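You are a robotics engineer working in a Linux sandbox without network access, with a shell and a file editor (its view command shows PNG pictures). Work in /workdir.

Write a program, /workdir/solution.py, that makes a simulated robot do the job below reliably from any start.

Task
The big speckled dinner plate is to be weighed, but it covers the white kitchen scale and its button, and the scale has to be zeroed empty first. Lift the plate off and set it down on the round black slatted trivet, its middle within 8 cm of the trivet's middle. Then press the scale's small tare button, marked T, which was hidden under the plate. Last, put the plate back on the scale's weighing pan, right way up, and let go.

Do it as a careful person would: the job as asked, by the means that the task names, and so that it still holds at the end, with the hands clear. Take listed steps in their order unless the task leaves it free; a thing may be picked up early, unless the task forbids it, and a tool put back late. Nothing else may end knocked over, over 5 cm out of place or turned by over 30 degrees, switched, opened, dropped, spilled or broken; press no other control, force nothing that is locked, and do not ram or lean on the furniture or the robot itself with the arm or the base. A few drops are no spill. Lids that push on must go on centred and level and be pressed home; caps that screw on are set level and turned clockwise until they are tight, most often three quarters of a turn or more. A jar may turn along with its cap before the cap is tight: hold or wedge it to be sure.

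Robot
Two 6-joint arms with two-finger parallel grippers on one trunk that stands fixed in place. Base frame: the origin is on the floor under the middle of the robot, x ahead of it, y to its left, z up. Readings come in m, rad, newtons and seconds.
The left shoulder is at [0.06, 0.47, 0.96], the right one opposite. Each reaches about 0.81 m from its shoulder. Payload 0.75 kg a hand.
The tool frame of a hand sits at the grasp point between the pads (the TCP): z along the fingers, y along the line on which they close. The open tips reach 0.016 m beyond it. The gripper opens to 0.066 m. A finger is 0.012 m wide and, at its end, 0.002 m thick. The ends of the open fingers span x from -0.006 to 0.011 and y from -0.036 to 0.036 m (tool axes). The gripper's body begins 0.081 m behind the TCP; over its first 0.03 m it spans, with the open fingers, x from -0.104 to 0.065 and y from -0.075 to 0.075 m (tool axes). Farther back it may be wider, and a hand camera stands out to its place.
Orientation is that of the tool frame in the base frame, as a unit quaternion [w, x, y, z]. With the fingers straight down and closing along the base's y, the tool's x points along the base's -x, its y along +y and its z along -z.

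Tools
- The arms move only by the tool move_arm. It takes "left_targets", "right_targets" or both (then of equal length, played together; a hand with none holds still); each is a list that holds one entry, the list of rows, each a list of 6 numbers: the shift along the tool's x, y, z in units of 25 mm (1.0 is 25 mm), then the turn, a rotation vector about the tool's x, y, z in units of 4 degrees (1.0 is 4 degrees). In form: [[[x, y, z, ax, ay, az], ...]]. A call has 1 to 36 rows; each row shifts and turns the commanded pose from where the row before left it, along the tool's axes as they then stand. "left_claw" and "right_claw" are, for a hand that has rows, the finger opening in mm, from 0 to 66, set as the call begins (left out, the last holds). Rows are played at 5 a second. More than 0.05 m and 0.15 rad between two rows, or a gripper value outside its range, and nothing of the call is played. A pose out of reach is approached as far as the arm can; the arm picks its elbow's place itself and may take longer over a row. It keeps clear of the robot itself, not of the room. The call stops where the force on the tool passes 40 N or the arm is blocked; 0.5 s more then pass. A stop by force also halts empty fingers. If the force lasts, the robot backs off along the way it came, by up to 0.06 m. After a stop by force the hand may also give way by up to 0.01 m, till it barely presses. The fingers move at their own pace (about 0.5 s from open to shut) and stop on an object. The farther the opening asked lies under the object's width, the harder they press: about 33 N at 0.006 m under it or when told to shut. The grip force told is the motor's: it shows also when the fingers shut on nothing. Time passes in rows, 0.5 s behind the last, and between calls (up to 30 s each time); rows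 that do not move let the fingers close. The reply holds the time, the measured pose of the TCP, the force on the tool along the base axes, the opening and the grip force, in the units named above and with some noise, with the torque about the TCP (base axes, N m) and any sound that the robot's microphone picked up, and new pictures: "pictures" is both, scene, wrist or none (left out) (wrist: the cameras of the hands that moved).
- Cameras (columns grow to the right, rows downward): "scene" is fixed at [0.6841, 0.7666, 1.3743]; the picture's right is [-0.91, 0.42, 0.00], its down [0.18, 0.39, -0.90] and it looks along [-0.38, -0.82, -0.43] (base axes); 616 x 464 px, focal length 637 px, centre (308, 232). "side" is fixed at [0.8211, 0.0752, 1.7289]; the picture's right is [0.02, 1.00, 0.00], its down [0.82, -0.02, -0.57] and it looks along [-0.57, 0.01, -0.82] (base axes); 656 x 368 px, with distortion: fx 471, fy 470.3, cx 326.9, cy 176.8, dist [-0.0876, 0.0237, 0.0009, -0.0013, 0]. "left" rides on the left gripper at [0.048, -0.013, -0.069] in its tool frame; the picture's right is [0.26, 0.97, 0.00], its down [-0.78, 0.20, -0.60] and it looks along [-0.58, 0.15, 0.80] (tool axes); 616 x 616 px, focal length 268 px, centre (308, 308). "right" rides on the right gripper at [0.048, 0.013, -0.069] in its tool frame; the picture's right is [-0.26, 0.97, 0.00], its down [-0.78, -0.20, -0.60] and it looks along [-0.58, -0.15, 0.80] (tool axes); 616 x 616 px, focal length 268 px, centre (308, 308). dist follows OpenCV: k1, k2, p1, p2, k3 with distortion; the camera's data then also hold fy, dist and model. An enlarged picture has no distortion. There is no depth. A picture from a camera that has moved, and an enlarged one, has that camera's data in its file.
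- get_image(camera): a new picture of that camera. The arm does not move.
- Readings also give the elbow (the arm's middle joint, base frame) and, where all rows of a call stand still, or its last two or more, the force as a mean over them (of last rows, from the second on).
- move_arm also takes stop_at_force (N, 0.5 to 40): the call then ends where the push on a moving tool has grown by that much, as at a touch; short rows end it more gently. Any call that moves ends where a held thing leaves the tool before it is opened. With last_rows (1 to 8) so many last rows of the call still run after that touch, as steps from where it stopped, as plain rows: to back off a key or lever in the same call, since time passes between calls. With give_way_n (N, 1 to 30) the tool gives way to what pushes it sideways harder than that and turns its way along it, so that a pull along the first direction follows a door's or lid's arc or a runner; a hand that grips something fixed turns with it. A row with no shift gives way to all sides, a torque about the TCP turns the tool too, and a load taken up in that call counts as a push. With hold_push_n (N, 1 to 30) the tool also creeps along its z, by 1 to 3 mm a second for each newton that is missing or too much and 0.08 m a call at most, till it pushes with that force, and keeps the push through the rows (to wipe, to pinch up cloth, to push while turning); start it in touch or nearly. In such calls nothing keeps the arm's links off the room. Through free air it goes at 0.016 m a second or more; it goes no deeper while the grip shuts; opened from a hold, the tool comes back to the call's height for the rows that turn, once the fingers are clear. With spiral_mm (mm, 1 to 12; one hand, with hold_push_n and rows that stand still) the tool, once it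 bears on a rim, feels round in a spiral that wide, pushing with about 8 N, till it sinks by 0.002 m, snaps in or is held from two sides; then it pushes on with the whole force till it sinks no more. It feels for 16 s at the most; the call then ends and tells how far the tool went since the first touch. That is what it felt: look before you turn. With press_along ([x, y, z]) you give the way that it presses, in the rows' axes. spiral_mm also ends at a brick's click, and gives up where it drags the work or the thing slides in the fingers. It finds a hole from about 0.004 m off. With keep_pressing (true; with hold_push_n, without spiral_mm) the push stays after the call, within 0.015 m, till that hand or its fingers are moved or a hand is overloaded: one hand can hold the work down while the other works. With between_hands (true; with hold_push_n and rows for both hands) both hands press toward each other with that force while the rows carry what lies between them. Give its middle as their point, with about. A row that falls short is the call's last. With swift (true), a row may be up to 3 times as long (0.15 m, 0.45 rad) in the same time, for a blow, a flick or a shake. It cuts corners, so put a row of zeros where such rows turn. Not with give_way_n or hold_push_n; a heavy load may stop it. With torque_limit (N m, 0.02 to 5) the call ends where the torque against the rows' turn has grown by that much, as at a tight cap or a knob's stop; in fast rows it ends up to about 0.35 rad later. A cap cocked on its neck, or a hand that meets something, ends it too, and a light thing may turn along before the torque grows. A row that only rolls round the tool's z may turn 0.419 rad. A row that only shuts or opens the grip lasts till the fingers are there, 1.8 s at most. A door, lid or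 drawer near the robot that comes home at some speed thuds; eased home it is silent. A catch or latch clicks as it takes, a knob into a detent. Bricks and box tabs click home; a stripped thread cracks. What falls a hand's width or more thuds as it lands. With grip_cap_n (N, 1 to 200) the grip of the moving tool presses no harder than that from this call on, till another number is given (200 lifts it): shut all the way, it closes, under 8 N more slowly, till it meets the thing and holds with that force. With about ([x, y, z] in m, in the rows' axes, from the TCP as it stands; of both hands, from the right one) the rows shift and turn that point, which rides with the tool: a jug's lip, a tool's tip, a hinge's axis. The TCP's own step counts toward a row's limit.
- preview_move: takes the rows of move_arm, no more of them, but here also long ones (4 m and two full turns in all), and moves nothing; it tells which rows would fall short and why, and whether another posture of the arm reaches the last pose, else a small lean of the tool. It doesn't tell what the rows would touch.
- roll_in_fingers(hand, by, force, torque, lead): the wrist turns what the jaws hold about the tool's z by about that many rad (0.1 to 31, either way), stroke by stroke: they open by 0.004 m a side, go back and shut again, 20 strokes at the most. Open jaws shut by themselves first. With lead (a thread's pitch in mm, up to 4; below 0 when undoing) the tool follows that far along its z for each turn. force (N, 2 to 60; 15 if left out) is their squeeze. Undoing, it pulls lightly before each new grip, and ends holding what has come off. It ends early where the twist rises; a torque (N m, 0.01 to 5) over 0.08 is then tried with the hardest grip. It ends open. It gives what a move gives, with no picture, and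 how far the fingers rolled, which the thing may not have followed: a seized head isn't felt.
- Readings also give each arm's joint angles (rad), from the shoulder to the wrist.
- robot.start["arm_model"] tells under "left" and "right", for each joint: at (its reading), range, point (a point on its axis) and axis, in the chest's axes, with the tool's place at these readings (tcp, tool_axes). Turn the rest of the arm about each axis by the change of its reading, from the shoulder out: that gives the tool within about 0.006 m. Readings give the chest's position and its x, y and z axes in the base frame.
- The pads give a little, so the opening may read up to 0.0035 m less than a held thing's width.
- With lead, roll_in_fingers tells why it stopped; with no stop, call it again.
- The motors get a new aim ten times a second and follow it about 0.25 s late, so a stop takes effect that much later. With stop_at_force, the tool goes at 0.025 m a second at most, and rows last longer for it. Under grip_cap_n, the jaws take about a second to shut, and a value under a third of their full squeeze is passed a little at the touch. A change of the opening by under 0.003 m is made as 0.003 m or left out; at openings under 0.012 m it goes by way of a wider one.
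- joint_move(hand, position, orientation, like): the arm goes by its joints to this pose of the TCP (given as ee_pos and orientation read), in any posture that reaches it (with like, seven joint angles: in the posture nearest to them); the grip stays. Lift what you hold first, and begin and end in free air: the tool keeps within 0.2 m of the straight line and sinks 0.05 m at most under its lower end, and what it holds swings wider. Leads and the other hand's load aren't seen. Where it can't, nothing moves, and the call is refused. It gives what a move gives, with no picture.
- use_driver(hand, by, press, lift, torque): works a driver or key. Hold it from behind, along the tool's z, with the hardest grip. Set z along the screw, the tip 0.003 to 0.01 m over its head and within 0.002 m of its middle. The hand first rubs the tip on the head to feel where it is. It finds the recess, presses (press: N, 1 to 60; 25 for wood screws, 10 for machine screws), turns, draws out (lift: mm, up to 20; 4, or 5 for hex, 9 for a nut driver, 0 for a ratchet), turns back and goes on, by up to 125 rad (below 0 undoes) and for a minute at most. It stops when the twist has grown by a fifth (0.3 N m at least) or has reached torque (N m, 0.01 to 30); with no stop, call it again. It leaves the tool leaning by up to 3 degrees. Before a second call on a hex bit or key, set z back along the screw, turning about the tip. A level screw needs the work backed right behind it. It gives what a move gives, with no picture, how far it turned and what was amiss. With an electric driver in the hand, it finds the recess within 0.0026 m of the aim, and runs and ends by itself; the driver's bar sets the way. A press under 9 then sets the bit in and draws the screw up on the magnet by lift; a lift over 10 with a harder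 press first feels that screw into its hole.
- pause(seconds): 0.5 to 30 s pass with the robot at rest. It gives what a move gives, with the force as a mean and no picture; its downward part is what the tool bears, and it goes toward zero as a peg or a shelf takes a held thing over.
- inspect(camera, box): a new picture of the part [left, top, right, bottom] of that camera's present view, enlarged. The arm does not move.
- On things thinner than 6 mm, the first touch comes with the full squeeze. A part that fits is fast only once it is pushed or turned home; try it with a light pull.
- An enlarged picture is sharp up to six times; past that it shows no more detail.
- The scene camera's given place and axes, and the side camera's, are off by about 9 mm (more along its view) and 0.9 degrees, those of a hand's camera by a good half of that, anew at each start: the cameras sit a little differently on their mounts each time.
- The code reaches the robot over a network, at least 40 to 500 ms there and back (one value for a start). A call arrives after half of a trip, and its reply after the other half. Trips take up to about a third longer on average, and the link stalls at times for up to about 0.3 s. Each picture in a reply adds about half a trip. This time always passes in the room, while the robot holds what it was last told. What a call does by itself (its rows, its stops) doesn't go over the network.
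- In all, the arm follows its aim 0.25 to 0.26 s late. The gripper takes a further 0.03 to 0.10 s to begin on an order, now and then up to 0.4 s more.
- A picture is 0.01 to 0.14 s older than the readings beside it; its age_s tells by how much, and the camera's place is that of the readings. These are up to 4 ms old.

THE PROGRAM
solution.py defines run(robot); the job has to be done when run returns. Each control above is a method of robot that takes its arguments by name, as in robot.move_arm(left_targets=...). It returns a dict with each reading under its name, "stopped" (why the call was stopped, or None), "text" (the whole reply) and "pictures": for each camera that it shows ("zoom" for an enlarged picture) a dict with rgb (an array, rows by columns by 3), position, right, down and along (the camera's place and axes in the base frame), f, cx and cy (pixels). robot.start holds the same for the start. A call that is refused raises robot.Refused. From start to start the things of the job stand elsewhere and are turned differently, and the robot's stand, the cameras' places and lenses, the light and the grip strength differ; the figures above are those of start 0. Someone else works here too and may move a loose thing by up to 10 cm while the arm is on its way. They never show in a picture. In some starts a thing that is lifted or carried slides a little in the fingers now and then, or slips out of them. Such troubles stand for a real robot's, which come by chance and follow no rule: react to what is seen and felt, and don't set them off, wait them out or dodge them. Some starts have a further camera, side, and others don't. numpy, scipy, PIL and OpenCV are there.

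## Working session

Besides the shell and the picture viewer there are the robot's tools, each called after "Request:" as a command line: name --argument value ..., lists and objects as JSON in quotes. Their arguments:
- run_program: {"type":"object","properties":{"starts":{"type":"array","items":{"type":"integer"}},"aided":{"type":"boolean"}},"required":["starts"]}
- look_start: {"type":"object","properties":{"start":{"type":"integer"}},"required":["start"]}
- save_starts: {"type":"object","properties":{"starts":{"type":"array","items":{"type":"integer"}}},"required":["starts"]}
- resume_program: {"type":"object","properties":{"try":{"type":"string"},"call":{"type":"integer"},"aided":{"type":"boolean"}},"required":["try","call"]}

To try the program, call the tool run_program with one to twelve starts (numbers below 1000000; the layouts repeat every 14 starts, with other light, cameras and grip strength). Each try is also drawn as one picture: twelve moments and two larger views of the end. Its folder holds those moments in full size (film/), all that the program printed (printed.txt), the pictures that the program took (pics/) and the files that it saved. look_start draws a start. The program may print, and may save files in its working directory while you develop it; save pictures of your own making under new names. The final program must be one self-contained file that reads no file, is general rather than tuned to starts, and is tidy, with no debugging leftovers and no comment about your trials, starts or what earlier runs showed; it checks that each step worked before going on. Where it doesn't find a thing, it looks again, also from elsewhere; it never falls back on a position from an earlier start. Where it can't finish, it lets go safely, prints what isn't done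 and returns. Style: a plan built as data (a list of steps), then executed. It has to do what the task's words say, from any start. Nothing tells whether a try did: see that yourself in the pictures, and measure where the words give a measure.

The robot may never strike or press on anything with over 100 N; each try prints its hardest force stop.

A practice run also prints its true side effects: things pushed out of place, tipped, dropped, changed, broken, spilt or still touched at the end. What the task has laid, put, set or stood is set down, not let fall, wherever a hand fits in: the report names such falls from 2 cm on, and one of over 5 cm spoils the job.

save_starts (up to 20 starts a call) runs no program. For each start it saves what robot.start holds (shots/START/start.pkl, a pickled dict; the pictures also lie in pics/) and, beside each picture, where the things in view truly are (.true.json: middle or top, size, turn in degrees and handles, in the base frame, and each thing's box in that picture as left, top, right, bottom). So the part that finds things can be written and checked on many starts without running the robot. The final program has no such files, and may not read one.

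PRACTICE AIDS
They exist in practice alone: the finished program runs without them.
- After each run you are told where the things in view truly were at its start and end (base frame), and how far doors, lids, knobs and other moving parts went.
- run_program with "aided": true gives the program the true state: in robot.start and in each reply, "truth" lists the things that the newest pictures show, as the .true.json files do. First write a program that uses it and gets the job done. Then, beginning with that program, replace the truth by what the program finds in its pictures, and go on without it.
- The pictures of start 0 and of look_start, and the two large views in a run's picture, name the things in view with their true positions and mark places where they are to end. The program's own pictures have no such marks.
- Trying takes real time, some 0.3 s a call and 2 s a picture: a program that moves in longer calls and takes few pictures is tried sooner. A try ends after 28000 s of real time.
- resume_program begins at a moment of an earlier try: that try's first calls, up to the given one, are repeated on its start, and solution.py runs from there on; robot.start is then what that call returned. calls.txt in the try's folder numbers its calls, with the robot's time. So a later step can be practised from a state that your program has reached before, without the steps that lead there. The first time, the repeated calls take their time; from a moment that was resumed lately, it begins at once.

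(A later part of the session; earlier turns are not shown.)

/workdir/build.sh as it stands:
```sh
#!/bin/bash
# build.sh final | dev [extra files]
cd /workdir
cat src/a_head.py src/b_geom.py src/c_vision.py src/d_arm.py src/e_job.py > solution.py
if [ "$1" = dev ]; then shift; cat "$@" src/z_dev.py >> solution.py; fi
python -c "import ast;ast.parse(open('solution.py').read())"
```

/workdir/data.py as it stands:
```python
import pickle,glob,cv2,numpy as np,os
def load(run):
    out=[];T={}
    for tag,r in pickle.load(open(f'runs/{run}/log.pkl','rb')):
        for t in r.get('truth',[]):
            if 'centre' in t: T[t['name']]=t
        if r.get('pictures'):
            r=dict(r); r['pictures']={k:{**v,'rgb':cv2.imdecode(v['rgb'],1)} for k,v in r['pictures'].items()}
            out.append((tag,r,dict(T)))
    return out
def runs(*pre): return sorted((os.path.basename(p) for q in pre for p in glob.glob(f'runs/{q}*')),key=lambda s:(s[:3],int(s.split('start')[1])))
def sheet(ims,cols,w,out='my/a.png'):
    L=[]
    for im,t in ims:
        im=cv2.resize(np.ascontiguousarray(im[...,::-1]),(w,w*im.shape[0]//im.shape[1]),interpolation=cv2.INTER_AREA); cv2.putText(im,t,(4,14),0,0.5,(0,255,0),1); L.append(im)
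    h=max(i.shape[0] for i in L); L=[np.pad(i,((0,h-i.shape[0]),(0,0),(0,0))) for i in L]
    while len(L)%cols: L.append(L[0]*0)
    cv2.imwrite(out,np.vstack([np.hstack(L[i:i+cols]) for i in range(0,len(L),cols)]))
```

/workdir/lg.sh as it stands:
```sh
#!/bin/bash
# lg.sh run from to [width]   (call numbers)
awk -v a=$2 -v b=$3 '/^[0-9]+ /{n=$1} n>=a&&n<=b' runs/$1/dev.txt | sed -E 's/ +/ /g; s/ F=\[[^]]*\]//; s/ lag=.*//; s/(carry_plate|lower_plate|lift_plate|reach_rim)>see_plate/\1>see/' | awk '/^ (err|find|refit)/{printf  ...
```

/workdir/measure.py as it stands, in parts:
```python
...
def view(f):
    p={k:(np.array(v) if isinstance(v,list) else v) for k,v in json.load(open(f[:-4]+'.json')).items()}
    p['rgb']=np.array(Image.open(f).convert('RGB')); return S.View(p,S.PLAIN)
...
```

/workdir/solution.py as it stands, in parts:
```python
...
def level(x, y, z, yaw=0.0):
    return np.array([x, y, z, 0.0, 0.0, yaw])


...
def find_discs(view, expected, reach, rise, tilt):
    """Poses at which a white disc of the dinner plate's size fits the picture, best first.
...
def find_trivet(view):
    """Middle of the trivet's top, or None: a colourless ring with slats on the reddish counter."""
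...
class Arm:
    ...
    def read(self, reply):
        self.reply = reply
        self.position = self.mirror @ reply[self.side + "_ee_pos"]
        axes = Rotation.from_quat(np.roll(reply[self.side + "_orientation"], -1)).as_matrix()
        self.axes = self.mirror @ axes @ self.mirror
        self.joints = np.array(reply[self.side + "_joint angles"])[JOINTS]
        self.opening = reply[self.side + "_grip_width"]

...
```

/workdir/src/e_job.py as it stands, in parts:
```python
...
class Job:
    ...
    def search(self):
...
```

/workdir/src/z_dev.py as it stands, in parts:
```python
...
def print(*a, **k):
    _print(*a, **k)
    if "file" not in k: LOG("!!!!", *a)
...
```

View /workdir/my/at_press.png

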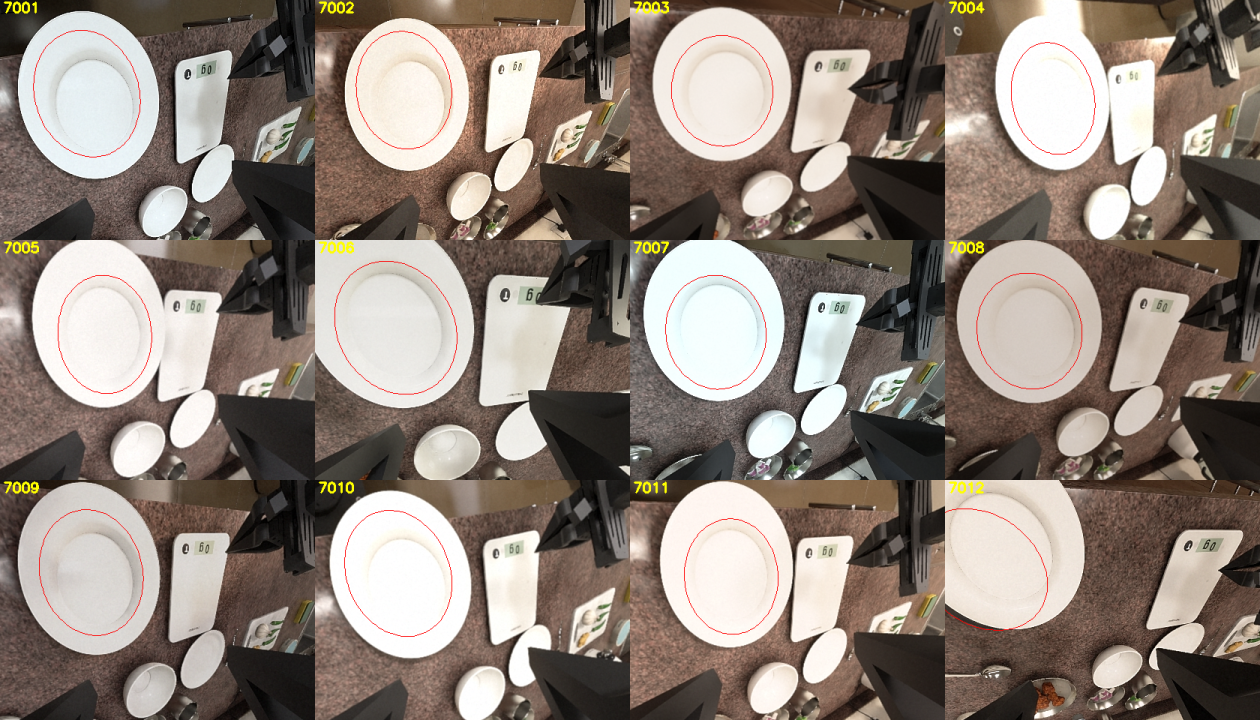

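```bash
cd /workdir && python - <<'E'
import re,glob,numpy as np
for f in sorted(glob.glob('runs/0[23]*_start*/dev.txt')):
    s=int(re.search(r'start(\d+)',f)[1])
    if s%14!=12: continue
    last={};out=[]
    for l in open(f):
        for name,c,t,y in re.findall(r'(plate|scale|trivet)=\(\[([^]]*)\], ([^,]*), ([^)]*)\)',l): last[name]=(np.array(eval(c)),t)
        if 'check_on_trivet' in l and 'trivet' in last: out.append((((last['plate'][0]-last['trivet'][0])*1000).round().tolist(),last['plate'][1],last['trivet'][1]))
    print(f,out)
E
./lg.sh 033_start6004 24 66 220
```

```text
runs/021_start2014/dev.txt [([-7.0, -4.0, 20.0], '0', '0')]
runs/022_start1020/dev.txt [([-19.0, 20.0, 20.0], '0', '0')]
runs/022_start2014/dev.txt [([-22.0, 19.0, 20.0], '0', '0')]
runs/022_start26/dev.txt [([-22.0, 20.0, 20.0], '0', '0')]
runs/023_start3008/dev.txt [([-21.0, 20.0, 20.0], '0', '0')]
runs/024_start4002/dev.txt [([-22.0, 20.0, 20.0], '0', '0')]
runs/025_start5010/dev.txt [([-24.0, 23.0, 20.0], '0', '0')]
runs/033_start6004/dev.txt [([-23.0, 17.0, 20.0], '0', '0')]
runs/034_start6018/dev.txt [([-41.0, 35.0, 20.0], '0', '0'), ([-21.0, 18.0, 20.0], '0', '0')]

24 t=24.8 reach_rim l [0.381, 0.1955, 0.9603] w=0.0241 gf=0.0  err=[-0.5 -0. -0.6] rot=[-0.1 -0. 0.1]
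25 t=26.2 reach_rim l [0.3999, 0.1961, 0.953] w=0.0241 gf=0.0  err=[-0.2 0.3 -0.5] rot=[0.2 0.1 0.1]
26 see_trivet PIC right find_trivet -> [ 0.475 -0.22 0.928] [0. 0. 0.]
27 t=28.1 lift_plate l [0.4019, 0.1953, 0.9547] w=0.0037 gf=33.1 plate=([0.501, 0.204, 0.94], 1, -90.0)
28 t=29.9 lift_plate l [0.4012, 0.1942, 0.9978] w=0.0024 gf=32.8 plate=([0.502, 0.204, 0.979], 5, -90.0) err=[-0.7 -1.1 1. ] rot=[-0.3 0.1 -0.1]
29 lift_plate>see PIC right plate=([0.502, 0.205, 0.979], 5, -90.0) find_discs -> [0.5061 0.1955 0.9885] [-1.1 4.9 0. ] find_trivet -> [ 0.475 -0.22 0.928] [0. 0. 0.]
30 carry_plate>heading_for PREVIEW every row is in reach
31 t=32.7 carry_plate>steer l [0.3536, 0.1111, 0.9813] w=0.0027 gf=33.2 plate=([0.455, 0.105, 0.963], 5, -99.0) err=[ 2. -1.7 1.8] rot=[-0.5 -0.3 0.3]
32 carry_plate>see PIC right find_discs -> [0.456 0.0959 0.9781] [ 1.1 5.2 -0. ] find_trivet -> [ 0.475 -0.22 0.928] [0. 0. 0.]
33 carry_plate>heading_for PREVIEW every row is in reach
34 t=35.1 carry_plate>steer l [0.356, 0.0282, 0.9746] w=0.0027 gf=32.3 plate=([0.454, 0.003, 0.957], 5, -110.0) err=[-1. -1.3 1. ] rot=[ 0.2 -0.1 -0.2]
35 carry_plate>see PIC right find_discs -> [ 0.4542 -0.0041 0.9678] [ 0.8 4.7 -0. ] find_trivet -> [ 0.475 -0.22 0.928] [0. 0. 0.]
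36 carry_plate>heading_for PREVIEW every row is in reach
37 t=37.7 carry_plate>steer l [0.3657, -0.0529, 0.9753] w=0.0027 gf=32.7 plate=([0.457, -0.094, 0.958], 5, -120.0) err=[ 1.6 0.5 -1.5] rot=[0.1 0.1 0. ]
38 carry_plate>see PIC right find_discs -> [ 0.456 -0.1007 0.9694] [ 1.1 4.7 -0. ] find_trivet -> [ 0.4775 -0.225 0.928 ] [0. 0. 0.]
39 carry_plate>heading_for PREVIEW every row is in reach
40 t=39.6 carry_plate>steer l [0.3681, -0.0946, 0.9752] w=0.0027 gf=32.8 plate=([0.456, -0.144, 0.959], 5, -125.0) err=[-1.2 2.5 -0.6] rot=[ 0.3 -0.2 -0.1]
41 carry_plate>see PIC right find_discs -> [ 0.4532 -0.1503 0.9699] [ 1.5 4.3 -0. ] find_trivet -> None
42 carry_plate>heading_for PREVIEW every row is in reach
43 t=41.5 carry_plate>steer l [0.3751, -0.1411, 0.9731] w=0.0027 gf=32.7 plate=([0.458, -0.198, 0.957], 5, -130.0) err=[-0. -0.1 -1.8] rot=[ 0.1 0. -0.2]
44 carry_plate>see PIC right find_discs -> [ 0.4544 -0.2042 0.9682] [ 1.6 4.2 -0. ] find_trivet -> None
45 t=43.7 lower_plate l [0.3747, -0.1396, 0.9513] w=0.0024 gf=33.2 plate=([0.458, -0.196, 0.94], 2, -130.0) err=[-0.4 1.5 -0.2] rot=[ 0.2 -0.6 -0.2]
46 lower_plate>glimpse_plate>see_plate PIC right find_discs -> [ 0.4539 -0.2028 0.9517] [ 0.2 1.1 -0. ]
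47 t=45.1 lower_plate l [0.3746, -0.1395, 0.9509] w=0.0143 gf=0.0 plate=([0.457, -0.196, 0.939], 0, -130.0)
48 t=48.0 lower_plate l [0.3757, -0.1417, 0.9578] w=0.0146 gf=0.8 plate=([0.457, -0.198, 0.94], 1, -129.0) err=[-0.4 -0.5 3. ] rot=[-0.1 -0.1 -0.2]
49 t=49.4 lower_plate l [0.3764, -0.1419, 0.9595] w=0.0238 gf=0.5 plate=([0.457, -0.197, 0.939], 0, -129.0)
50 t=50.5 lower_plate l [0.376, -0.1391, 0.9528] w=0.0235 gf=0.0  err=[-0.1 2.1 1. ] rot=[-0. -0.2 -0.1]
51 leave_rim>glimpse_plate>see_plate PIC right find_discs -> [ 0.4533 -0.2039 0.9497] [-0.4 -0.4 0. ]
52 t=52.0 leave_rim l [0.3682, -0.1358, 0.9607] w=0.0235 gf=0.2  err=[-1.9 -1.6 5.6] rot=[-0.5 -0.4 -0. ]
53 leave_rim>glimpse_plate>see_plate PIC right find_discs -> [ 0.4528 -0.2036 0.9499] [-0.4 -0.3 0. ]
54 t=53.6 leave_rim l [0.3629, -0.1302, 0.9628] w=0.0235 gf=0.6 plate=([0.457, -0.197, 0.939], 0, -130.0) err=[ 0.3 -2. 4.9] rot=[-0.4 -0. 0. ]
55 leave_rim>glimpse_plate>see_plate PIC right find_discs -> [ 0.4525 -0.2033 0.95 ] [-0.4 -0.3 0. ]
56 t=55.0 leave_rim l [0.3528, -0.1204, 0.9624] w=0.0235 gf=0.1  err=[ 0.6 -0.7 0.5] rot=[-0.2 0.1 0. ]
57 leave_rim>glimpse_plate>see_plate PIC right find_discs -> [ 0.4526 -0.2033 0.95 ] [-0.4 -0.2 0. ]
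58 t=56.7 leave_rim l [0.3344, -0.1037, 0.97] w=0.0235 gf=0.2  err=[-0.8 2. 1.5] rot=[-0.3 -0.1 0.1]
59 leave_rim>glimpse_plate>see_plate PIC right find_discs -> [ 0.4526 -0.2033 0.9498] [-0.4 -0.3 0. ]
60 t=58.6 leave_rim l [0.3203, -0.0905, 1.0541] w=0.0235 gf=0.0  err=[ 0.7 1.1 -1.6] rot=[ 0.3 -0.1 0.1]
61 check_on_trivet>see_plate PIC right find_discs -> [ 0.4526 -0.2033 0.9499] [-0.4 -0.2 0. ]
62 see_scale PIC right find_scale -> [0.5237 0.1937 0.9262] [ 0.1 0.2 -0.9]
63 t=62.5 reach_button>spot l [0.4376, 0.1705, 1.0888] w=0.0656 gf=0.2  err=[-1.5 -0.9 1.9] rot=[-0.2 -0.4 -0.1]
64 reach_button>spot PIC left find_scale -> [0.5274 0.2096 0.9321] [ 1.9 -1.7 -2. ]
65 t=64.4 reach_button l [0.4307, 0.161, 0.9927] w=0.0 gf=24.4  err=[-0.9 2.1 -1.9] rot=[ 0.7 0.5 -0.4]
66 reach_button PIC left
```

```bash
cd /workdir && cat > m2.py <<'E'
import glob,json,numpy as np
from PIL import Image
import solution as S
exec(open('measure.py').read().split('tiles=[]')[0].split('import solution as S')[1])
np.set_printoptions(precision=3,suppress=True)
fs=[f for f in sorted(glob.glob('runs/035_start7012/pics/*right.png'))][1:]
for f in fs[:26]:
    v=view(f); d=S.find_discs(v,S.level(0.46,0.0,S.RIM_Z),0.28,0.06,15); t=S.find_trivet(v)
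    print(f[-13:],v.position,None if not d else (d[0][:3],np.degrees(d[0][3:5]).round(1)),None if t is None else t[:2],flush=True)
E
python m2.py; ls runs/035_start7012/film
```

```text
001_right.png [ 0.227 -0.077  1.17 ] None None
003_right.png [ 0.309 -0.194  1.286] (array([0.494, 0.211, 0.959]), array([2.7, 2.6])) [ 0.463 -0.203]
004_right.png [ 0.308 -0.194  1.287] (array([0.494, 0.211, 0.959]), array([2.7, 2.6])) [ 0.463 -0.203]
006_right.png [ 0.309 -0.195  1.287] (array([0.494, 0.211, 0.96 ]), array([2.8, 2.7])) [ 0.463 -0.203]
015_right.png [ 0.308 -0.195  1.287] (array([0.494, 0.211, 0.96 ]), array([2.8, 2.7])) [ 0.463 -0.203]
026_right.png [ 0.307 -0.196  1.288] (array([0.494, 0.211, 0.96 ]), array([2.9, 2.7])) [ 0.463 -0.203]
031_right.png [ 0.307 -0.196  1.288] (array([0.494, 0.212, 0.96 ]), array([2.8, 2.7])) [ 0.463 -0.203]
035_right.png [ 0.307 -0.196  1.289] (array([0.498, 0.209, 1.   ]), array([1.9, 7.9])) [ 0.463 -0.203]
038_right.png [ 0.306 -0.196  1.289] (array([0.783, 0.109, 0.905]), array([1.6, 8.3])) [ 0.463 -0.203]
042_right.png [ 0.306 -0.196  1.289] (array([0.446, 0.012, 0.971]), array([3.8, 7.7])) [ 0.463 -0.203]
045_right.png [ 0.306 -0.197  1.29 ] (array([ 0.447, -0.086,  0.971]), array([4. , 7.4])) [ 0.463 -0.203]
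049_right.png [ 0.306 -0.197  1.29 ] (array([ 0.446, -0.185,  0.965]), array([4.7, 6.8])) None
051_right.png [ 0.306 -0.197  1.29 ] (array([ 0.445, -0.185,  0.947]), array([3.8, 5. ])) None
057_right.png [ 0.306 -0.197  1.29 ] (array([ 0.444, -0.185,  0.944]), array([2.4, 2.3])) None
059_right.png [ 0.306 -0.197  1.29 ] (array([ 0.444, -0.184,  0.945]), array([2.9, 2.9])) None
062_right.png [ 0.305 -0.197  1.29 ] (array([ 0.439, -0.181,  0.945]), array([2.4, 2.2])) None
064_right.png [ 0.305 -0.197  1.291] (array([ 0.431, -0.175,  0.948]), array([3.8, 3.9])) None
066_right.png [ 0.305 -0.197  1.291] (array([ 0.43 , -0.174,  0.945]), array([2.3, 2.3])) None
069_right.png [ 0.305 -0.197  1.291] (array([ 0.43 , -0.174,  0.945]), array([2.2, 2.2])) None
070_right.png [ 0.305 -0.197  1.291] (array([ 0.43 , -0.174,  0.945]), array([2.3, 2.3])) None
084_right.png [ 0.305 -0.197  1.29 ] (array([ 0.429, -0.174,  0.945]), array([2.3, 2.2])) None
085_right.png [ 0.305 -0.197  1.29 ] (array([ 0.429, -0.174,  0.945]), array([2.3, 2.1])) None
096_right.png [ 0.305 -0.197  1.29 ] (array([ 0.429, -0.174,  0.945]), array([2.3, 2. ])) None
104_right.png [ 0.305 -0.197  1.29 ] (array([ 0.435, -0.179,  0.982]), array([7.5, 5.8])) None
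107_right.png [ 0.305 -0.197  1.29 ] (array([ 0.489, -0.08 ,  0.967]), array([6.5, 7.8])) [ 0.463 -0.203]
111_right.png [ 0.305 -0.197  1.29 ] (array([0.487, 0.018, 0.972]), array([5.6, 8.6])) [ 0.463 -0.203]
00_0s.png
01_11s.png
02_21s.png
03_33s.png
04_44s.png
05_58s.png
06_76s.png
07_87s.png
08_99s.png
09_110s.png
10_125s.png
11_136s.png
```

```bash
cd /workdir && cp solution.py final_v1.py && ./build.sh dev && python -c "print([8006+14*k for k in range(12)], 8006%14)"
```

```text
[8006, 8020, 8034, 8048, 8062, 8076, 8090, 8104, 8118, 8132, 8146, 8160] 12
```

Request:
run_program --starts '[8006,8020,8034,8048,8062,8076,8090,8104,8118,8132,8146,8160]' --aided true

```text
start 8006: the program ran to its end; ended at 124 s after 121 calls; force stops 0; side effects: none; picture: runs/036_start8006/film.png
truly, at the start (base frame, m): dinner plate middle [0.499, 0.205, 0.939], turned -90.0 degrees; trivet top [0.48, -0.214, 0.928], turned -70.0 degrees; kitchen scale pan top [0.539, 0.205, 0.928], turned -90.0 degrees; kitchen scale middle [0.521, 0.205, 0.919], turned -90.0 degrees; trivet middle [0.48, -0.214, 0.919], turned -70.0 degrees
truly, at the end (base frame, m): dinner plate middle [0.532, 0.202, 0.939], turned -87.0 degrees; trivet top [0.48, -0.214, 0.928], turned -70.0 degrees; kitchen scale tare button middle [0.435, 0.15, 0.929], slid to -0.0 (shut 0.0, open 0.002); kitchen scale pan top [0.539, 0.205, 0.928], turned -90.0 degrees; kitchen scale middle [0.521, 0.205, 0.919], turned -90.0 degrees; trivet middle [0.48, -0.214, 0.919], turned -70.0 degrees; serving plate middle [0.73, 0.275, 0.92], turned -90.0 degrees; sauce bowl middle [0.715, 0.035, 0.944], turned -90.0 degrees
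truly, parts that move: kitchen scale tare button slides from 0 (shut) to 2 (open) mm: -0 at the start, -0 to 2 on the way, -0 at the end; right pan cupboard door turns from 0 (shut) to 108 (open) degrees: 0 at the start, 0 to 0 on the way, 0 at the end; top drawer unit drawer slides from 0 (shut) to 475 (open) mm: 0 at the start, 0 to 0 on the way, 0 at the end; second drawer unit drawer slides from 0 (shut) to 475 (open) mm: 0 at the start, 0 to 0 on the way, 0 at the end
Done: the plate is back on the zeroed scale.

start 8020: the program ran to its end; ended at 162 s after 124 calls; force stops 0; side effects: none; picture: runs/036_start8020/film.png
truly, at the start (base frame, m): dinner plate middle [0.499, 0.205, 0.939], turned -90.0 degrees; trivet top [0.48, -0.214, 0.928], turned -70.0 degrees; kitchen scale pan top [0.539, 0.205, 0.928], turned -90.0 degrees; kitchen scale middle [0.521, 0.205, 0.919], turned -90.0 degrees; trivet middle [0.48, -0.214, 0.919], turned -70.0 degrees
truly, at the end (base frame, m): dinner plate middle [0.531, 0.202, 0.939], turned -89.0 degrees; trivet top [0.48, -0.214, 0.928], turned -70.0 degrees; kitchen scale tare button middle [0.435, 0.15, 0.929], slid to -0.0 (shut 0.0, open 0.002); kitchen scale pan top [0.539, 0.205, 0.928], turned -90.0 degrees; kitchen scale middle [0.521, 0.205, 0.919], turned -90.0 degrees; trivet middle [0.48, -0.214, 0.919], turned -70.0 degrees; serving plate middle [0.73, 0.275, 0.92], turned -90.0 degrees; sauce bowl middle [0.715, 0.035, 0.944], turned -90.0 degrees
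truly, parts that move: kitchen scale tare button slides from 0 (shut) to 2 (open) mm: -0 at the start, -0 to 2 on the way, -0 at the end; right pan cupboard door turns from 0 (shut) to 108 (open) degrees: 0 at the start, 0 to 0 on the way, 0 at the end; top drawer unit drawer slides from 0 (shut) to 475 (open) mm: 0 at the start, 0 to 0 on the way, 0 at the end; second drawer unit drawer slides from 0 (shut) to 475 (open) mm: 0 at the start, 0 to 0 on the way, 0 at the end
Done: the plate is back on the zeroed scale.

start 8034: the program ran to its end; ended at 128 s after 121 calls; force stops 0; side effects: none; picture: runs/036_start8034/film.png
truly, at the start (base frame, m): dinner plate middle [0.499, 0.205, 0.939], turned -90.0 degrees; trivet top [0.48, -0.214, 0.928], turned -70.0 degrees; kitchen scale pan top [0.539, 0.205, 0.928], turned -90.0 degrees; kitchen scale middle [0.521, 0.205, 0.919], turned -90.0 degrees; trivet middle [0.48, -0.214, 0.919], turned -70.0 degrees
truly, at the end (base frame, m): dinner plate middle [0.532, 0.199, 0.939], turned -88.0 degrees; trivet top [0.48, -0.214, 0.928], turned -70.0 degrees; kitchen scale tare button middle [0.435, 0.15, 0.929], slid to -0.0 (shut 0.0, open 0.002); kitchen scale pan top [0.539, 0.205, 0.928], turned -90.0 degrees; kitchen scale middle [0.521, 0.205, 0.919], turned -90.0 degrees; trivet middle [0.48, -0.214, 0.919], turned -70.0 degrees; serving plate middle [0.73, 0.275, 0.92], turned -90.0 degrees; sauce bowl middle [0.715, 0.035, 0.944], turned -90.0 degrees
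truly, parts that move: kitchen scale tare button slides from 0 (shut) to 2 (open) mm: -0 at the start, -0 to 2 on the way, -0 at the end; right pan cupboard door turns from 0 (shut) to 108 (open) degrees: 0 at the start, 0 to 0 on the way, 0 at the end; top drawer unit drawer slides from 0 (shut) to 475 (open) mm: 0 at the start, 0 to 0 on the way, 0 at the end; second drawer unit drawer slides from 0 (shut) to 475 (open) mm: 0 at the start, 0 to 0 on the way, 0 at the end
Done: the plate is back on the zeroed scale.

start 8048: the program ran to its end; ended at 155 s after 124 calls; force stops 0; side effects: none; picture: runs/036_start8048/film.png
truly, at the start (base frame, m): dinner plate middle [0.499, 0.205, 0.939], turned -90.0 degrees; trivet top [0.48, -0.214, 0.928], turned -70.0 degrees; kitchen scale tare button middle [0.435, 0.15, 0.929], slid to -0.0 (shut 0.0, open 0.002); kitchen scale pan top [0.539, 0.205, 0.928], turned -90.0 degrees; kitchen scale middle [0.521, 0.205, 0.919], turned -90.0 degrees; trivet middle [0.48, -0.214, 0.919], turned -70.0 degrees; serving plate middle [0.73, 0.275, 0.92], turned -90.0 degrees
truly, at the end (base frame, m): dinner plate middle [0.534, 0.202, 0.939], turned -88.0 degrees; trivet top [0.48, -0.214, 0.928], turned -70.0 degrees; kitchen scale tare button middle [0.435, 0.15, 0.929], slid to -0.0 (shut 0.0, open 0.002); kitchen scale pan top [0.539, 0.205, 0.928], turned -90.0 degrees; kitchen scale middle [0.521, 0.205, 0.919], turned -90.0 degrees; trivet middle [0.48, -0.214, 0.919], turned -70.0 degrees; serving plate middle [0.73, 0.275, 0.92], turned -90.0 degrees; sauce bowl middle [0.715, 0.035, 0.944], turned -90.0 degrees
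truly, parts that move: kitchen scale tare button slides from 0 (shut) to 2 (open) mm: -0 at the start, -0 to 2 on the way, -0 at the end; right pan cupboard door turns from 0 (shut) to 108 (open) degrees: 0 at the start, 0 to 0 on the way, 0 at the end; top drawer unit drawer slides from 0 (shut) to 475 (open) mm: 0 at the start, 0 to 0 on the way, 0 at the end; second drawer unit drawer slides from 0 (shut) to 475 (open) mm: 0 at the start, 0 to 0 on the way, 0 at the end
Done: the plate is back on the zeroed scale.

start 8062: the program ran to its end; ended at 132 s after 124 calls; force stops 0; side effects: none; picture: runs/036_start8062/film.png
truly, at the start (base frame, m): dinner plate middle [0.499, 0.205, 0.939], turned -90.0 degrees; trivet top [0.48, -0.214, 0.928], turned -70.0 degrees; kitchen scale pan top [0.539, 0.205, 0.928], turned -90.0 degrees; trivet middle [0.48, -0.214, 0.919], turned -70.0 degrees; kitchen scale middle [0.521, 0.205, 0.919], turned -90.0 degrees; chilli middle [0.695, 0.72, 0.931], turned -95.0 degrees
truly, at the end (base frame, m): dinner plate middle [0.531, 0.2, 0.939], turned -88.0 degrees; trivet top [0.48, -0.214, 0.928], turned -70.0 degrees; kitchen scale tare button middle [0.435, 0.15, 0.929], slid to -0.0 (shut 0.0, open 0.002); kitchen scale pan top [0.539, 0.205, 0.928], turned -90.0 degrees; kitchen scale middle [0.521, 0.205, 0.919], turned -90.0 degrees; trivet middle [0.48, -0.214, 0.919], turned -70.0 degrees; serving plate middle [0.73, 0.275, 0.92], turned -90.0 degrees; sauce bowl middle [0.715, 0.035, 0.944], turned -90.0 degrees
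truly, parts that move: kitchen scale tare button slides from 0 (shut) to 2 (open) mm: -0 at the start, -0 to 2 on the way, -0 at the end; right pan cupboard door turns from 0 (shut) to 108 (open) degrees: 0 at the start, 0 to 0 on the way, 0 at the end; top drawer unit drawer slides from 0 (shut) to 475 (open) mm: 0 at the start, 0 to 0 on the way, 0 at the end; second drawer unit drawer slides from 0 (shut) to 475 (open) mm: 0 at the start, 0 to 0 on the way, 0 at the end
Done: the plate is back on the zeroed scale.

start 8076: the program ran to its end; ended at 186 s after 128 calls; force stops 0; side effects: none; picture: runs/036_start8076/film.png
truly, at the start (base frame, m): dinner plate middle [0.499, 0.205, 0.939], turned -90.0 degrees; trivet top [0.48, -0.214, 0.928], turned -70.0 degrees; kitchen scale pan top [0.539, 0.205, 0.928], turned -90.0 degrees; trivet middle [0.48, -0.214, 0.919], turned -70.0 degrees; kitchen scale middle [0.521, 0.205, 0.919], turned -90.0 degrees
truly, at the end (base frame, m): dinner plate middle [0.533, 0.201, 0.939], turned -87.0 degrees; trivet top [0.48, -0.214, 0.928], turned -70.0 degrees; kitchen scale tare button middle [0.435, 0.15, 0.929], slid to -0.0 (shut 0.0, open 0.002); kitchen scale pan top [0.539, 0.205, 0.928], turned -90.0 degrees; kitchen scale middle [0.521, 0.205, 0.919], turned -90.0 degrees; trivet middle [0.48, -0.214, 0.919], turned -70.0 degrees; serving plate middle [0.73, 0.275, 0.92], turned -90.0 degrees; sauce bowl middle [0.715, 0.035, 0.944], turned -90.0 degrees
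truly, parts that move: kitchen scale tare button slides from 0 (shut) to 2 (open) mm: -0 at the start, -0 to 2 on the way, -0 at the end; right pan cupboard door turns from 0 (shut) to 108 (open) degrees: 0 at the start, 0 to 0 on the way, 0 at the end; top drawer unit drawer slides from 0 (shut) to 475 (open) mm: 0 at the start, 0 to 0 on the way, 0 at the end; second drawer unit drawer slides from 0 (shut) to 475 (open) mm: 0 at the start, 0 to 0 on the way, 0 at the end
Done: the plate is back on the zeroed scale.

start 8090: the program ran to its end; ended at 138 s after 129 calls; force stops 0; side effects: none; picture: runs/036_start8090/film.png
truly, at the start (base frame, m): dinner plate middle [0.499, 0.205, 0.939], turned -90.0 degrees; trivet top [0.48, -0.214, 0.928], turned -70.0 degrees; kitchen scale pan top [0.539, 0.205, 0.928], turned -90.0 degrees; kitchen scale middle [0.521, 0.205, 0.919], turned -90.0 degrees; trivet middle [0.48, -0.214, 0.919], turned -70.0 degrees
truly, at the end (base frame, m): dinner plate middle [0.533, 0.199, 0.939], turned -88.0 degrees; trivet top [0.48, -0.214, 0.928], turned -70.0 degrees; kitchen scale tare button middle [0.435, 0.15, 0.929], slid to -0.0 (shut 0.0, open 0.002); kitchen scale pan top [0.539, 0.205, 0.928], turned -90.0 degrees; kitchen scale middle [0.521, 0.205, 0.919], turned -90.0 degrees; trivet middle [0.48, -0.214, 0.919], turned -70.0 degrees; serving plate middle [0.73, 0.275, 0.92], turned -90.0 degrees; sauce bowl middle [0.715, 0.035, 0.944], turned -90.0 degrees
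truly, parts that move: kitchen scale tare button slides from 0 (shut) to 2 (open) mm: -0 at the start, -0 to 2 on the way, -0 at the end; right pan cupboard door turns from 0 (shut) to 108 (open) degrees: 0 at the start, 0 to 0 on the way, 0 at the end; top drawer unit drawer slides from 0 (shut) to 475 (open) mm: 0 at the start, 0 to 0 on the way, 0 at the end; second drawer unit drawer slides from 0 (shut) to 475 (open) mm: 0 at the start, 0 to 0 on the way, 0 at the end
Done: the plate is back on the zeroed scale.

start 8104: the program ran to its end; ended at 136 s after 124 calls; force stops 0; side effects: none; picture: runs/036_start8104/film.png
truly, at the start (base frame, m): dinner plate middle [0.499, 0.205, 0.939], turned -90.0 degrees; trivet top [0.48, -0.214, 0.928], turned -70.0 degrees; kitchen scale pan top [0.539, 0.205, 0.928], turned -90.0 degrees; trivet middle [0.48, -0.214, 0.919], turned -70.0 degrees; kitchen scale middle [0.521, 0.205, 0.919], turned -90.0 degrees; chilli middle [0.695, 0.72, 0.931], turned -95.0 degrees
truly, at the end (base frame, m): dinner plate middle [0.532, 0.2, 0.939], turned -88.0 degrees; trivet top [0.48, -0.214, 0.928], turned -70.0 degrees; kitchen scale tare button middle [0.435, 0.15, 0.929], slid to -0.0 (shut 0.0, open 0.002); kitchen scale pan top [0.539, 0.205, 0.928], turned -90.0 degrees; kitchen scale middle [0.521, 0.205, 0.919], turned -90.0 degrees; trivet middle [0.48, -0.214, 0.919], turned -70.0 degrees; serving plate middle [0.73, 0.275, 0.92], turned -90.0 degrees; sauce bowl middle [0.715, 0.035, 0.944], turned -90.0 degrees
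truly, parts that move: kitchen scale tare button slides from 0 (shut) to 2 (open) mm: -0 at the start, -0 to 2 on the way, -0 at the end; right pan cupboard door turns from 0 (shut) to 108 (open) degrees: 0 at the start, 0 to 0 on the way, 0 at the end; top drawer unit drawer slides from 0 (shut) to 475 (open) mm: 0 at the start, 0 to 0 on the way, 0 at the end; second drawer unit drawer slides from 0 (shut) to 475 (open) mm: 0 at the start, 0 to 0 on the way, 0 at the end
Done: the plate is back on the zeroed scale.

start 8118: the program ran to its end; ended at 192 s after 127 calls; force stops 0; side effects: none; picture: runs/036_start8118/film.png
truly, at the start (base frame, m): dinner plate middle [0.499, 0.205, 0.939], turned -90.0 degrees; trivet top [0.48, -0.214, 0.928], turned -70.0 degrees; kitchen scale pan top [0.539, 0.205, 0.928], turned -90.0 degrees; trivet middle [0.48, -0.214, 0.919], turned -70.0 degrees; kitchen scale middle [0.521, 0.205, 0.919], turned -90.0 degrees; chilli middle [0.695, 0.72, 0.931], turned -95.0 degrees
truly, at the end (base frame, m): dinner plate middle [0.533, 0.202, 0.939], turned -88.0 degrees; trivet top [0.48, -0.214, 0.928], turned -70.0 degrees; kitchen scale tare button middle [0.435, 0.15, 0.929], slid to -0.0 (shut 0.0, open 0.002); kitchen scale pan top [0.539, 0.205, 0.928], turned -90.0 degrees; kitchen scale middle [0.521, 0.205, 0.919], turned -90.0 degrees; trivet middle [0.48, -0.214, 0.919], turned -70.0 degrees; serving plate middle [0.73, 0.275, 0.92], turned -90.0 degrees; sauce bowl middle [0.715, 0.035, 0.944], turned -90.0 degrees
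truly, parts that move: kitchen scale tare button slides from 0 (shut) to 2 (open) mm: -0 at the start, -0 to 2 on the way, -0 at the end; right pan cupboard door turns from 0 (shut) to 108 (open) degrees: 0 at the start, 0 to 0 on the way, 0 at the end; top drawer unit drawer slides from 0 (shut) to 475 (open) mm: 0 at the start, 0 to 0 on the way, 0 at the end; second drawer unit drawer slides from 0 (shut) to 475 (open) mm: 0 at the start, 0 to 0 on the way, 0 at the end
Done: the plate is back on the zeroed scale.

start 8132: the program ran to its end; ended at 164 s after 127 calls; force stops 0; side effects: none; picture: runs/036_start8132/film.png
truly, at the start (base frame, m): dinner plate middle [0.499, 0.205, 0.939], turned -90.0 degrees; trivet top [0.48, -0.214, 0.928], turned -70.0 degrees; kitchen scale pan top [0.539, 0.205, 0.928], turned -90.0 degrees; trivet middle [0.48, -0.214, 0.919], turned -70.0 degrees; kitchen scale middle [0.521, 0.205, 0.919], turned -90.0 degrees; chilli middle [0.695, 0.72, 0.931], turned -95.0 degrees
truly, at the end (base frame, m): dinner plate middle [0.533, 0.204, 0.939], turned -88.0 degrees; trivet top [0.48, -0.214, 0.928], turned -70.0 degrees; kitchen scale tare button middle [0.435, 0.15, 0.929], slid to -0.0 (shut 0.0, open 0.002); kitchen scale pan top [0.539, 0.205, 0.928], turned -90.0 degrees; kitchen scale middle [0.521, 0.205, 0.919], turned -90.0 degrees; trivet middle [0.48, -0.214, 0.919], turned -70.0 degrees; serving plate middle [0.73, 0.275, 0.92], turned -90.0 degrees; sauce bowl middle [0.715, 0.035, 0.944], turned -90.0 degrees
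truly, parts that move: kitchen scale tare button slides from 0 (shut) to 2 (open) mm: -0 at the start, -0 to 2 on the way, -0 at the end; right pan cupboard door turns from 0 (shut) to 108 (open) degrees: 0 at the start, 0 to 0 on the way, 0 at the end; top drawer unit drawer slides from 0 (shut) to 475 (open) mm: 0 at the start, 0 to 0 on the way, 0 at the end; second drawer unit drawer slides from 0 (shut) to 475 (open) mm: 0 at the start, 0 to 0 on the way, 0 at the end
Done: the plate is back on the zeroed scale.

start 8146: the program ran to its end; ended at 157 s after 124 calls; force stops 0; side effects: none; picture: runs/036_start8146/film.png
truly, at the start (base frame, m): dinner plate middle [0.499, 0.205, 0.939], turned -90.0 degrees; trivet top [0.48, -0.214, 0.928], turned -70.0 degrees; kitchen scale pan top [0.539, 0.205, 0.928], turned -90.0 degrees; trivet middle [0.48, -0.214, 0.919], turned -70.0 degrees; kitchen scale middle [0.521, 0.205, 0.919], turned -90.0 degrees
truly, at the end (base frame, m): dinner plate middle [0.532, 0.202, 0.939], turned -88.0 degrees; trivet top [0.48, -0.214, 0.928], turned -70.0 degrees; kitchen scale tare button middle [0.435, 0.15, 0.929], slid to -0.0 (shut 0.0, open 0.002); kitchen scale pan top [0.539, 0.205, 0.928], turned -90.0 degrees; kitchen scale middle [0.521, 0.205, 0.919], turned -90.0 degrees; trivet middle [0.48, -0.214, 0.919], turned -70.0 degrees; serving plate middle [0.73, 0.275, 0.92], turned -90.0 degrees; sauce bowl middle [0.715, 0.035, 0.944], turned -90.0 degrees
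truly, parts that move: kitchen scale tare button slides from 0 (shut) to 2 (open) mm: -0 at the start, -0 to 2 on the way, -0 at the end; right pan cupboard door turns from 0 (shut) to 108 (open) degrees: 0 at the start, 0 to 0 on the way, 0 at the end; top drawer unit drawer slides from 0 (shut) to 475 (open) mm: 0 at the start, 0 to 0 on the way, 0 at the end; second drawer unit drawer slides from 0 (shut) to 475 (open) mm: 0 at the start, 0 to 0 on the way, 0 at the end
Done: the plate is back on the zeroed scale.

start 8160: the program ran to its end; ended at 131 s after 124 calls; force stops 0; side effects: none; picture: runs/036_start8160/film.png
truly, at the start (base frame, m): dinner plate middle [0.499, 0.205, 0.939], turned -90.0 degrees; trivet top [0.48, -0.214, 0.928], turned -70.0 degrees; kitchen scale pan top [0.539, 0.205, 0.928], turned -90.0 degrees; trivet middle [0.48, -0.214, 0.919], turned -70.0 degrees; kitchen scale middle [0.521, 0.205, 0.919], turned -90.0 degrees
truly, at the end (base frame, m): dinner plate middle [0.535, 0.198, 0.939], turned -88.0 degrees; trivet top [0.48, -0.214, 0.928], turned -70.0 degrees; kitchen scale tare button middle [0.435, 0.15, 0.929], slid to -0.0 (shut 0.0, open 0.002); kitchen scale pan top [0.539, 0.205, 0.928], turned -90.0 degrees; kitchen scale middle [0.521, 0.205, 0.919], turned -90.0 degrees; trivet middle [0.48, -0.214, 0.919], turned -70.0 degrees; sauce bowl middle [0.715, 0.035, 0.944], turned -90.0 degrees; serving plate middle [0.73, 0.275, 0.92], turned -90.0 degrees
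truly, parts that move: kitchen scale tare button slides from 0 (shut) to 2 (open) mm: -0 at the start, -0 to 2 on the way, -0 at the end; right pan cupboard door turns from 0 (shut) to 108 (open) degrees: 0 at the start, 0 to 0 on the way, 0 at the end; top drawer unit drawer slides from 0 (shut) to 475 (open) mm: 0 at the start, 0 to 0 on the way, 0 at the end; second drawer unit drawer slides from 0 (shut) to 475 (open) mm: 0 at the start, 0 to 0 on the way, 0 at the end
Done: the plate is back on the zeroed scale.
```

```bash
cd /workdir && python rep.py 036; python - <<'E'
import re,glob,numpy as np
for f in sorted(glob.glob('runs/036_start*/dev.txt')):
    last={};out=[]
    for l in open(f):
        for name,c,t,y in re.findall(r'(plate|scale|trivet)=\(\[([^]]*)\], ([^,]*), ([^)]*)\)',l): last[name]=(np.array(eval(c)),t)
        if 'check_on_trivet' in l and 'trivet' in last: out.append((round(1000*float(np.linalg.norm((last['plate'][0]-last['trivet'][0])[:2]))),last['plate'][1],last['trivet'][1]))
    print(f[9:18],out,end='; ')
E
./build.sh final; cmp solution.py final_v1.py && echo same
```

```text
036_start8006 n=121 gf=26 tilt=14 z=0.969 37:slid+6
036_start8020 n=124 gf=32 tilt=7 z=0.979 
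036_start8034 n=121 gf=27 tilt=12 z=0.972 
036_start8048 n=124 gf=22 tilt=14 z=0.972 
036_start8062 n=124 gf=28 tilt=11 z=0.976 
036_start8076 n=128 gf=33 tilt=7 z=0.98 
036_start8090 n=129 gf=24 tilt=15 z=0.974 
036_start8104 n=124 gf=23 tilt=14 z=0.972 
036_start8118 n=127 gf=30 tilt=10 z=0.978 
036_start8132 n=127 gf=33 tilt=7 z=0.981 
036_start8146 n=124 gf=33 tilt=7 z=0.98 
036_start8160 n=124 gf=26 tilt=13 z=0.971 
start8006 [(27, '0', '0')]; start8020 [(28, '0', '0')]; start8034 [(29, '0', '0')]; start8048 [(28, '0', '0')]; start8062 [(28, '0', '0')]; start8076 [(25, '0', '0')]; start8090 [(23, '0', '0')]; start8104 [(27, '0', '0')]; start8118 [(30, '0', '0')]; start8132 [(26, '0', '0')]; start8146 [(28, '0', '0')]; start8160 [(27, '0', '0')]; same
```

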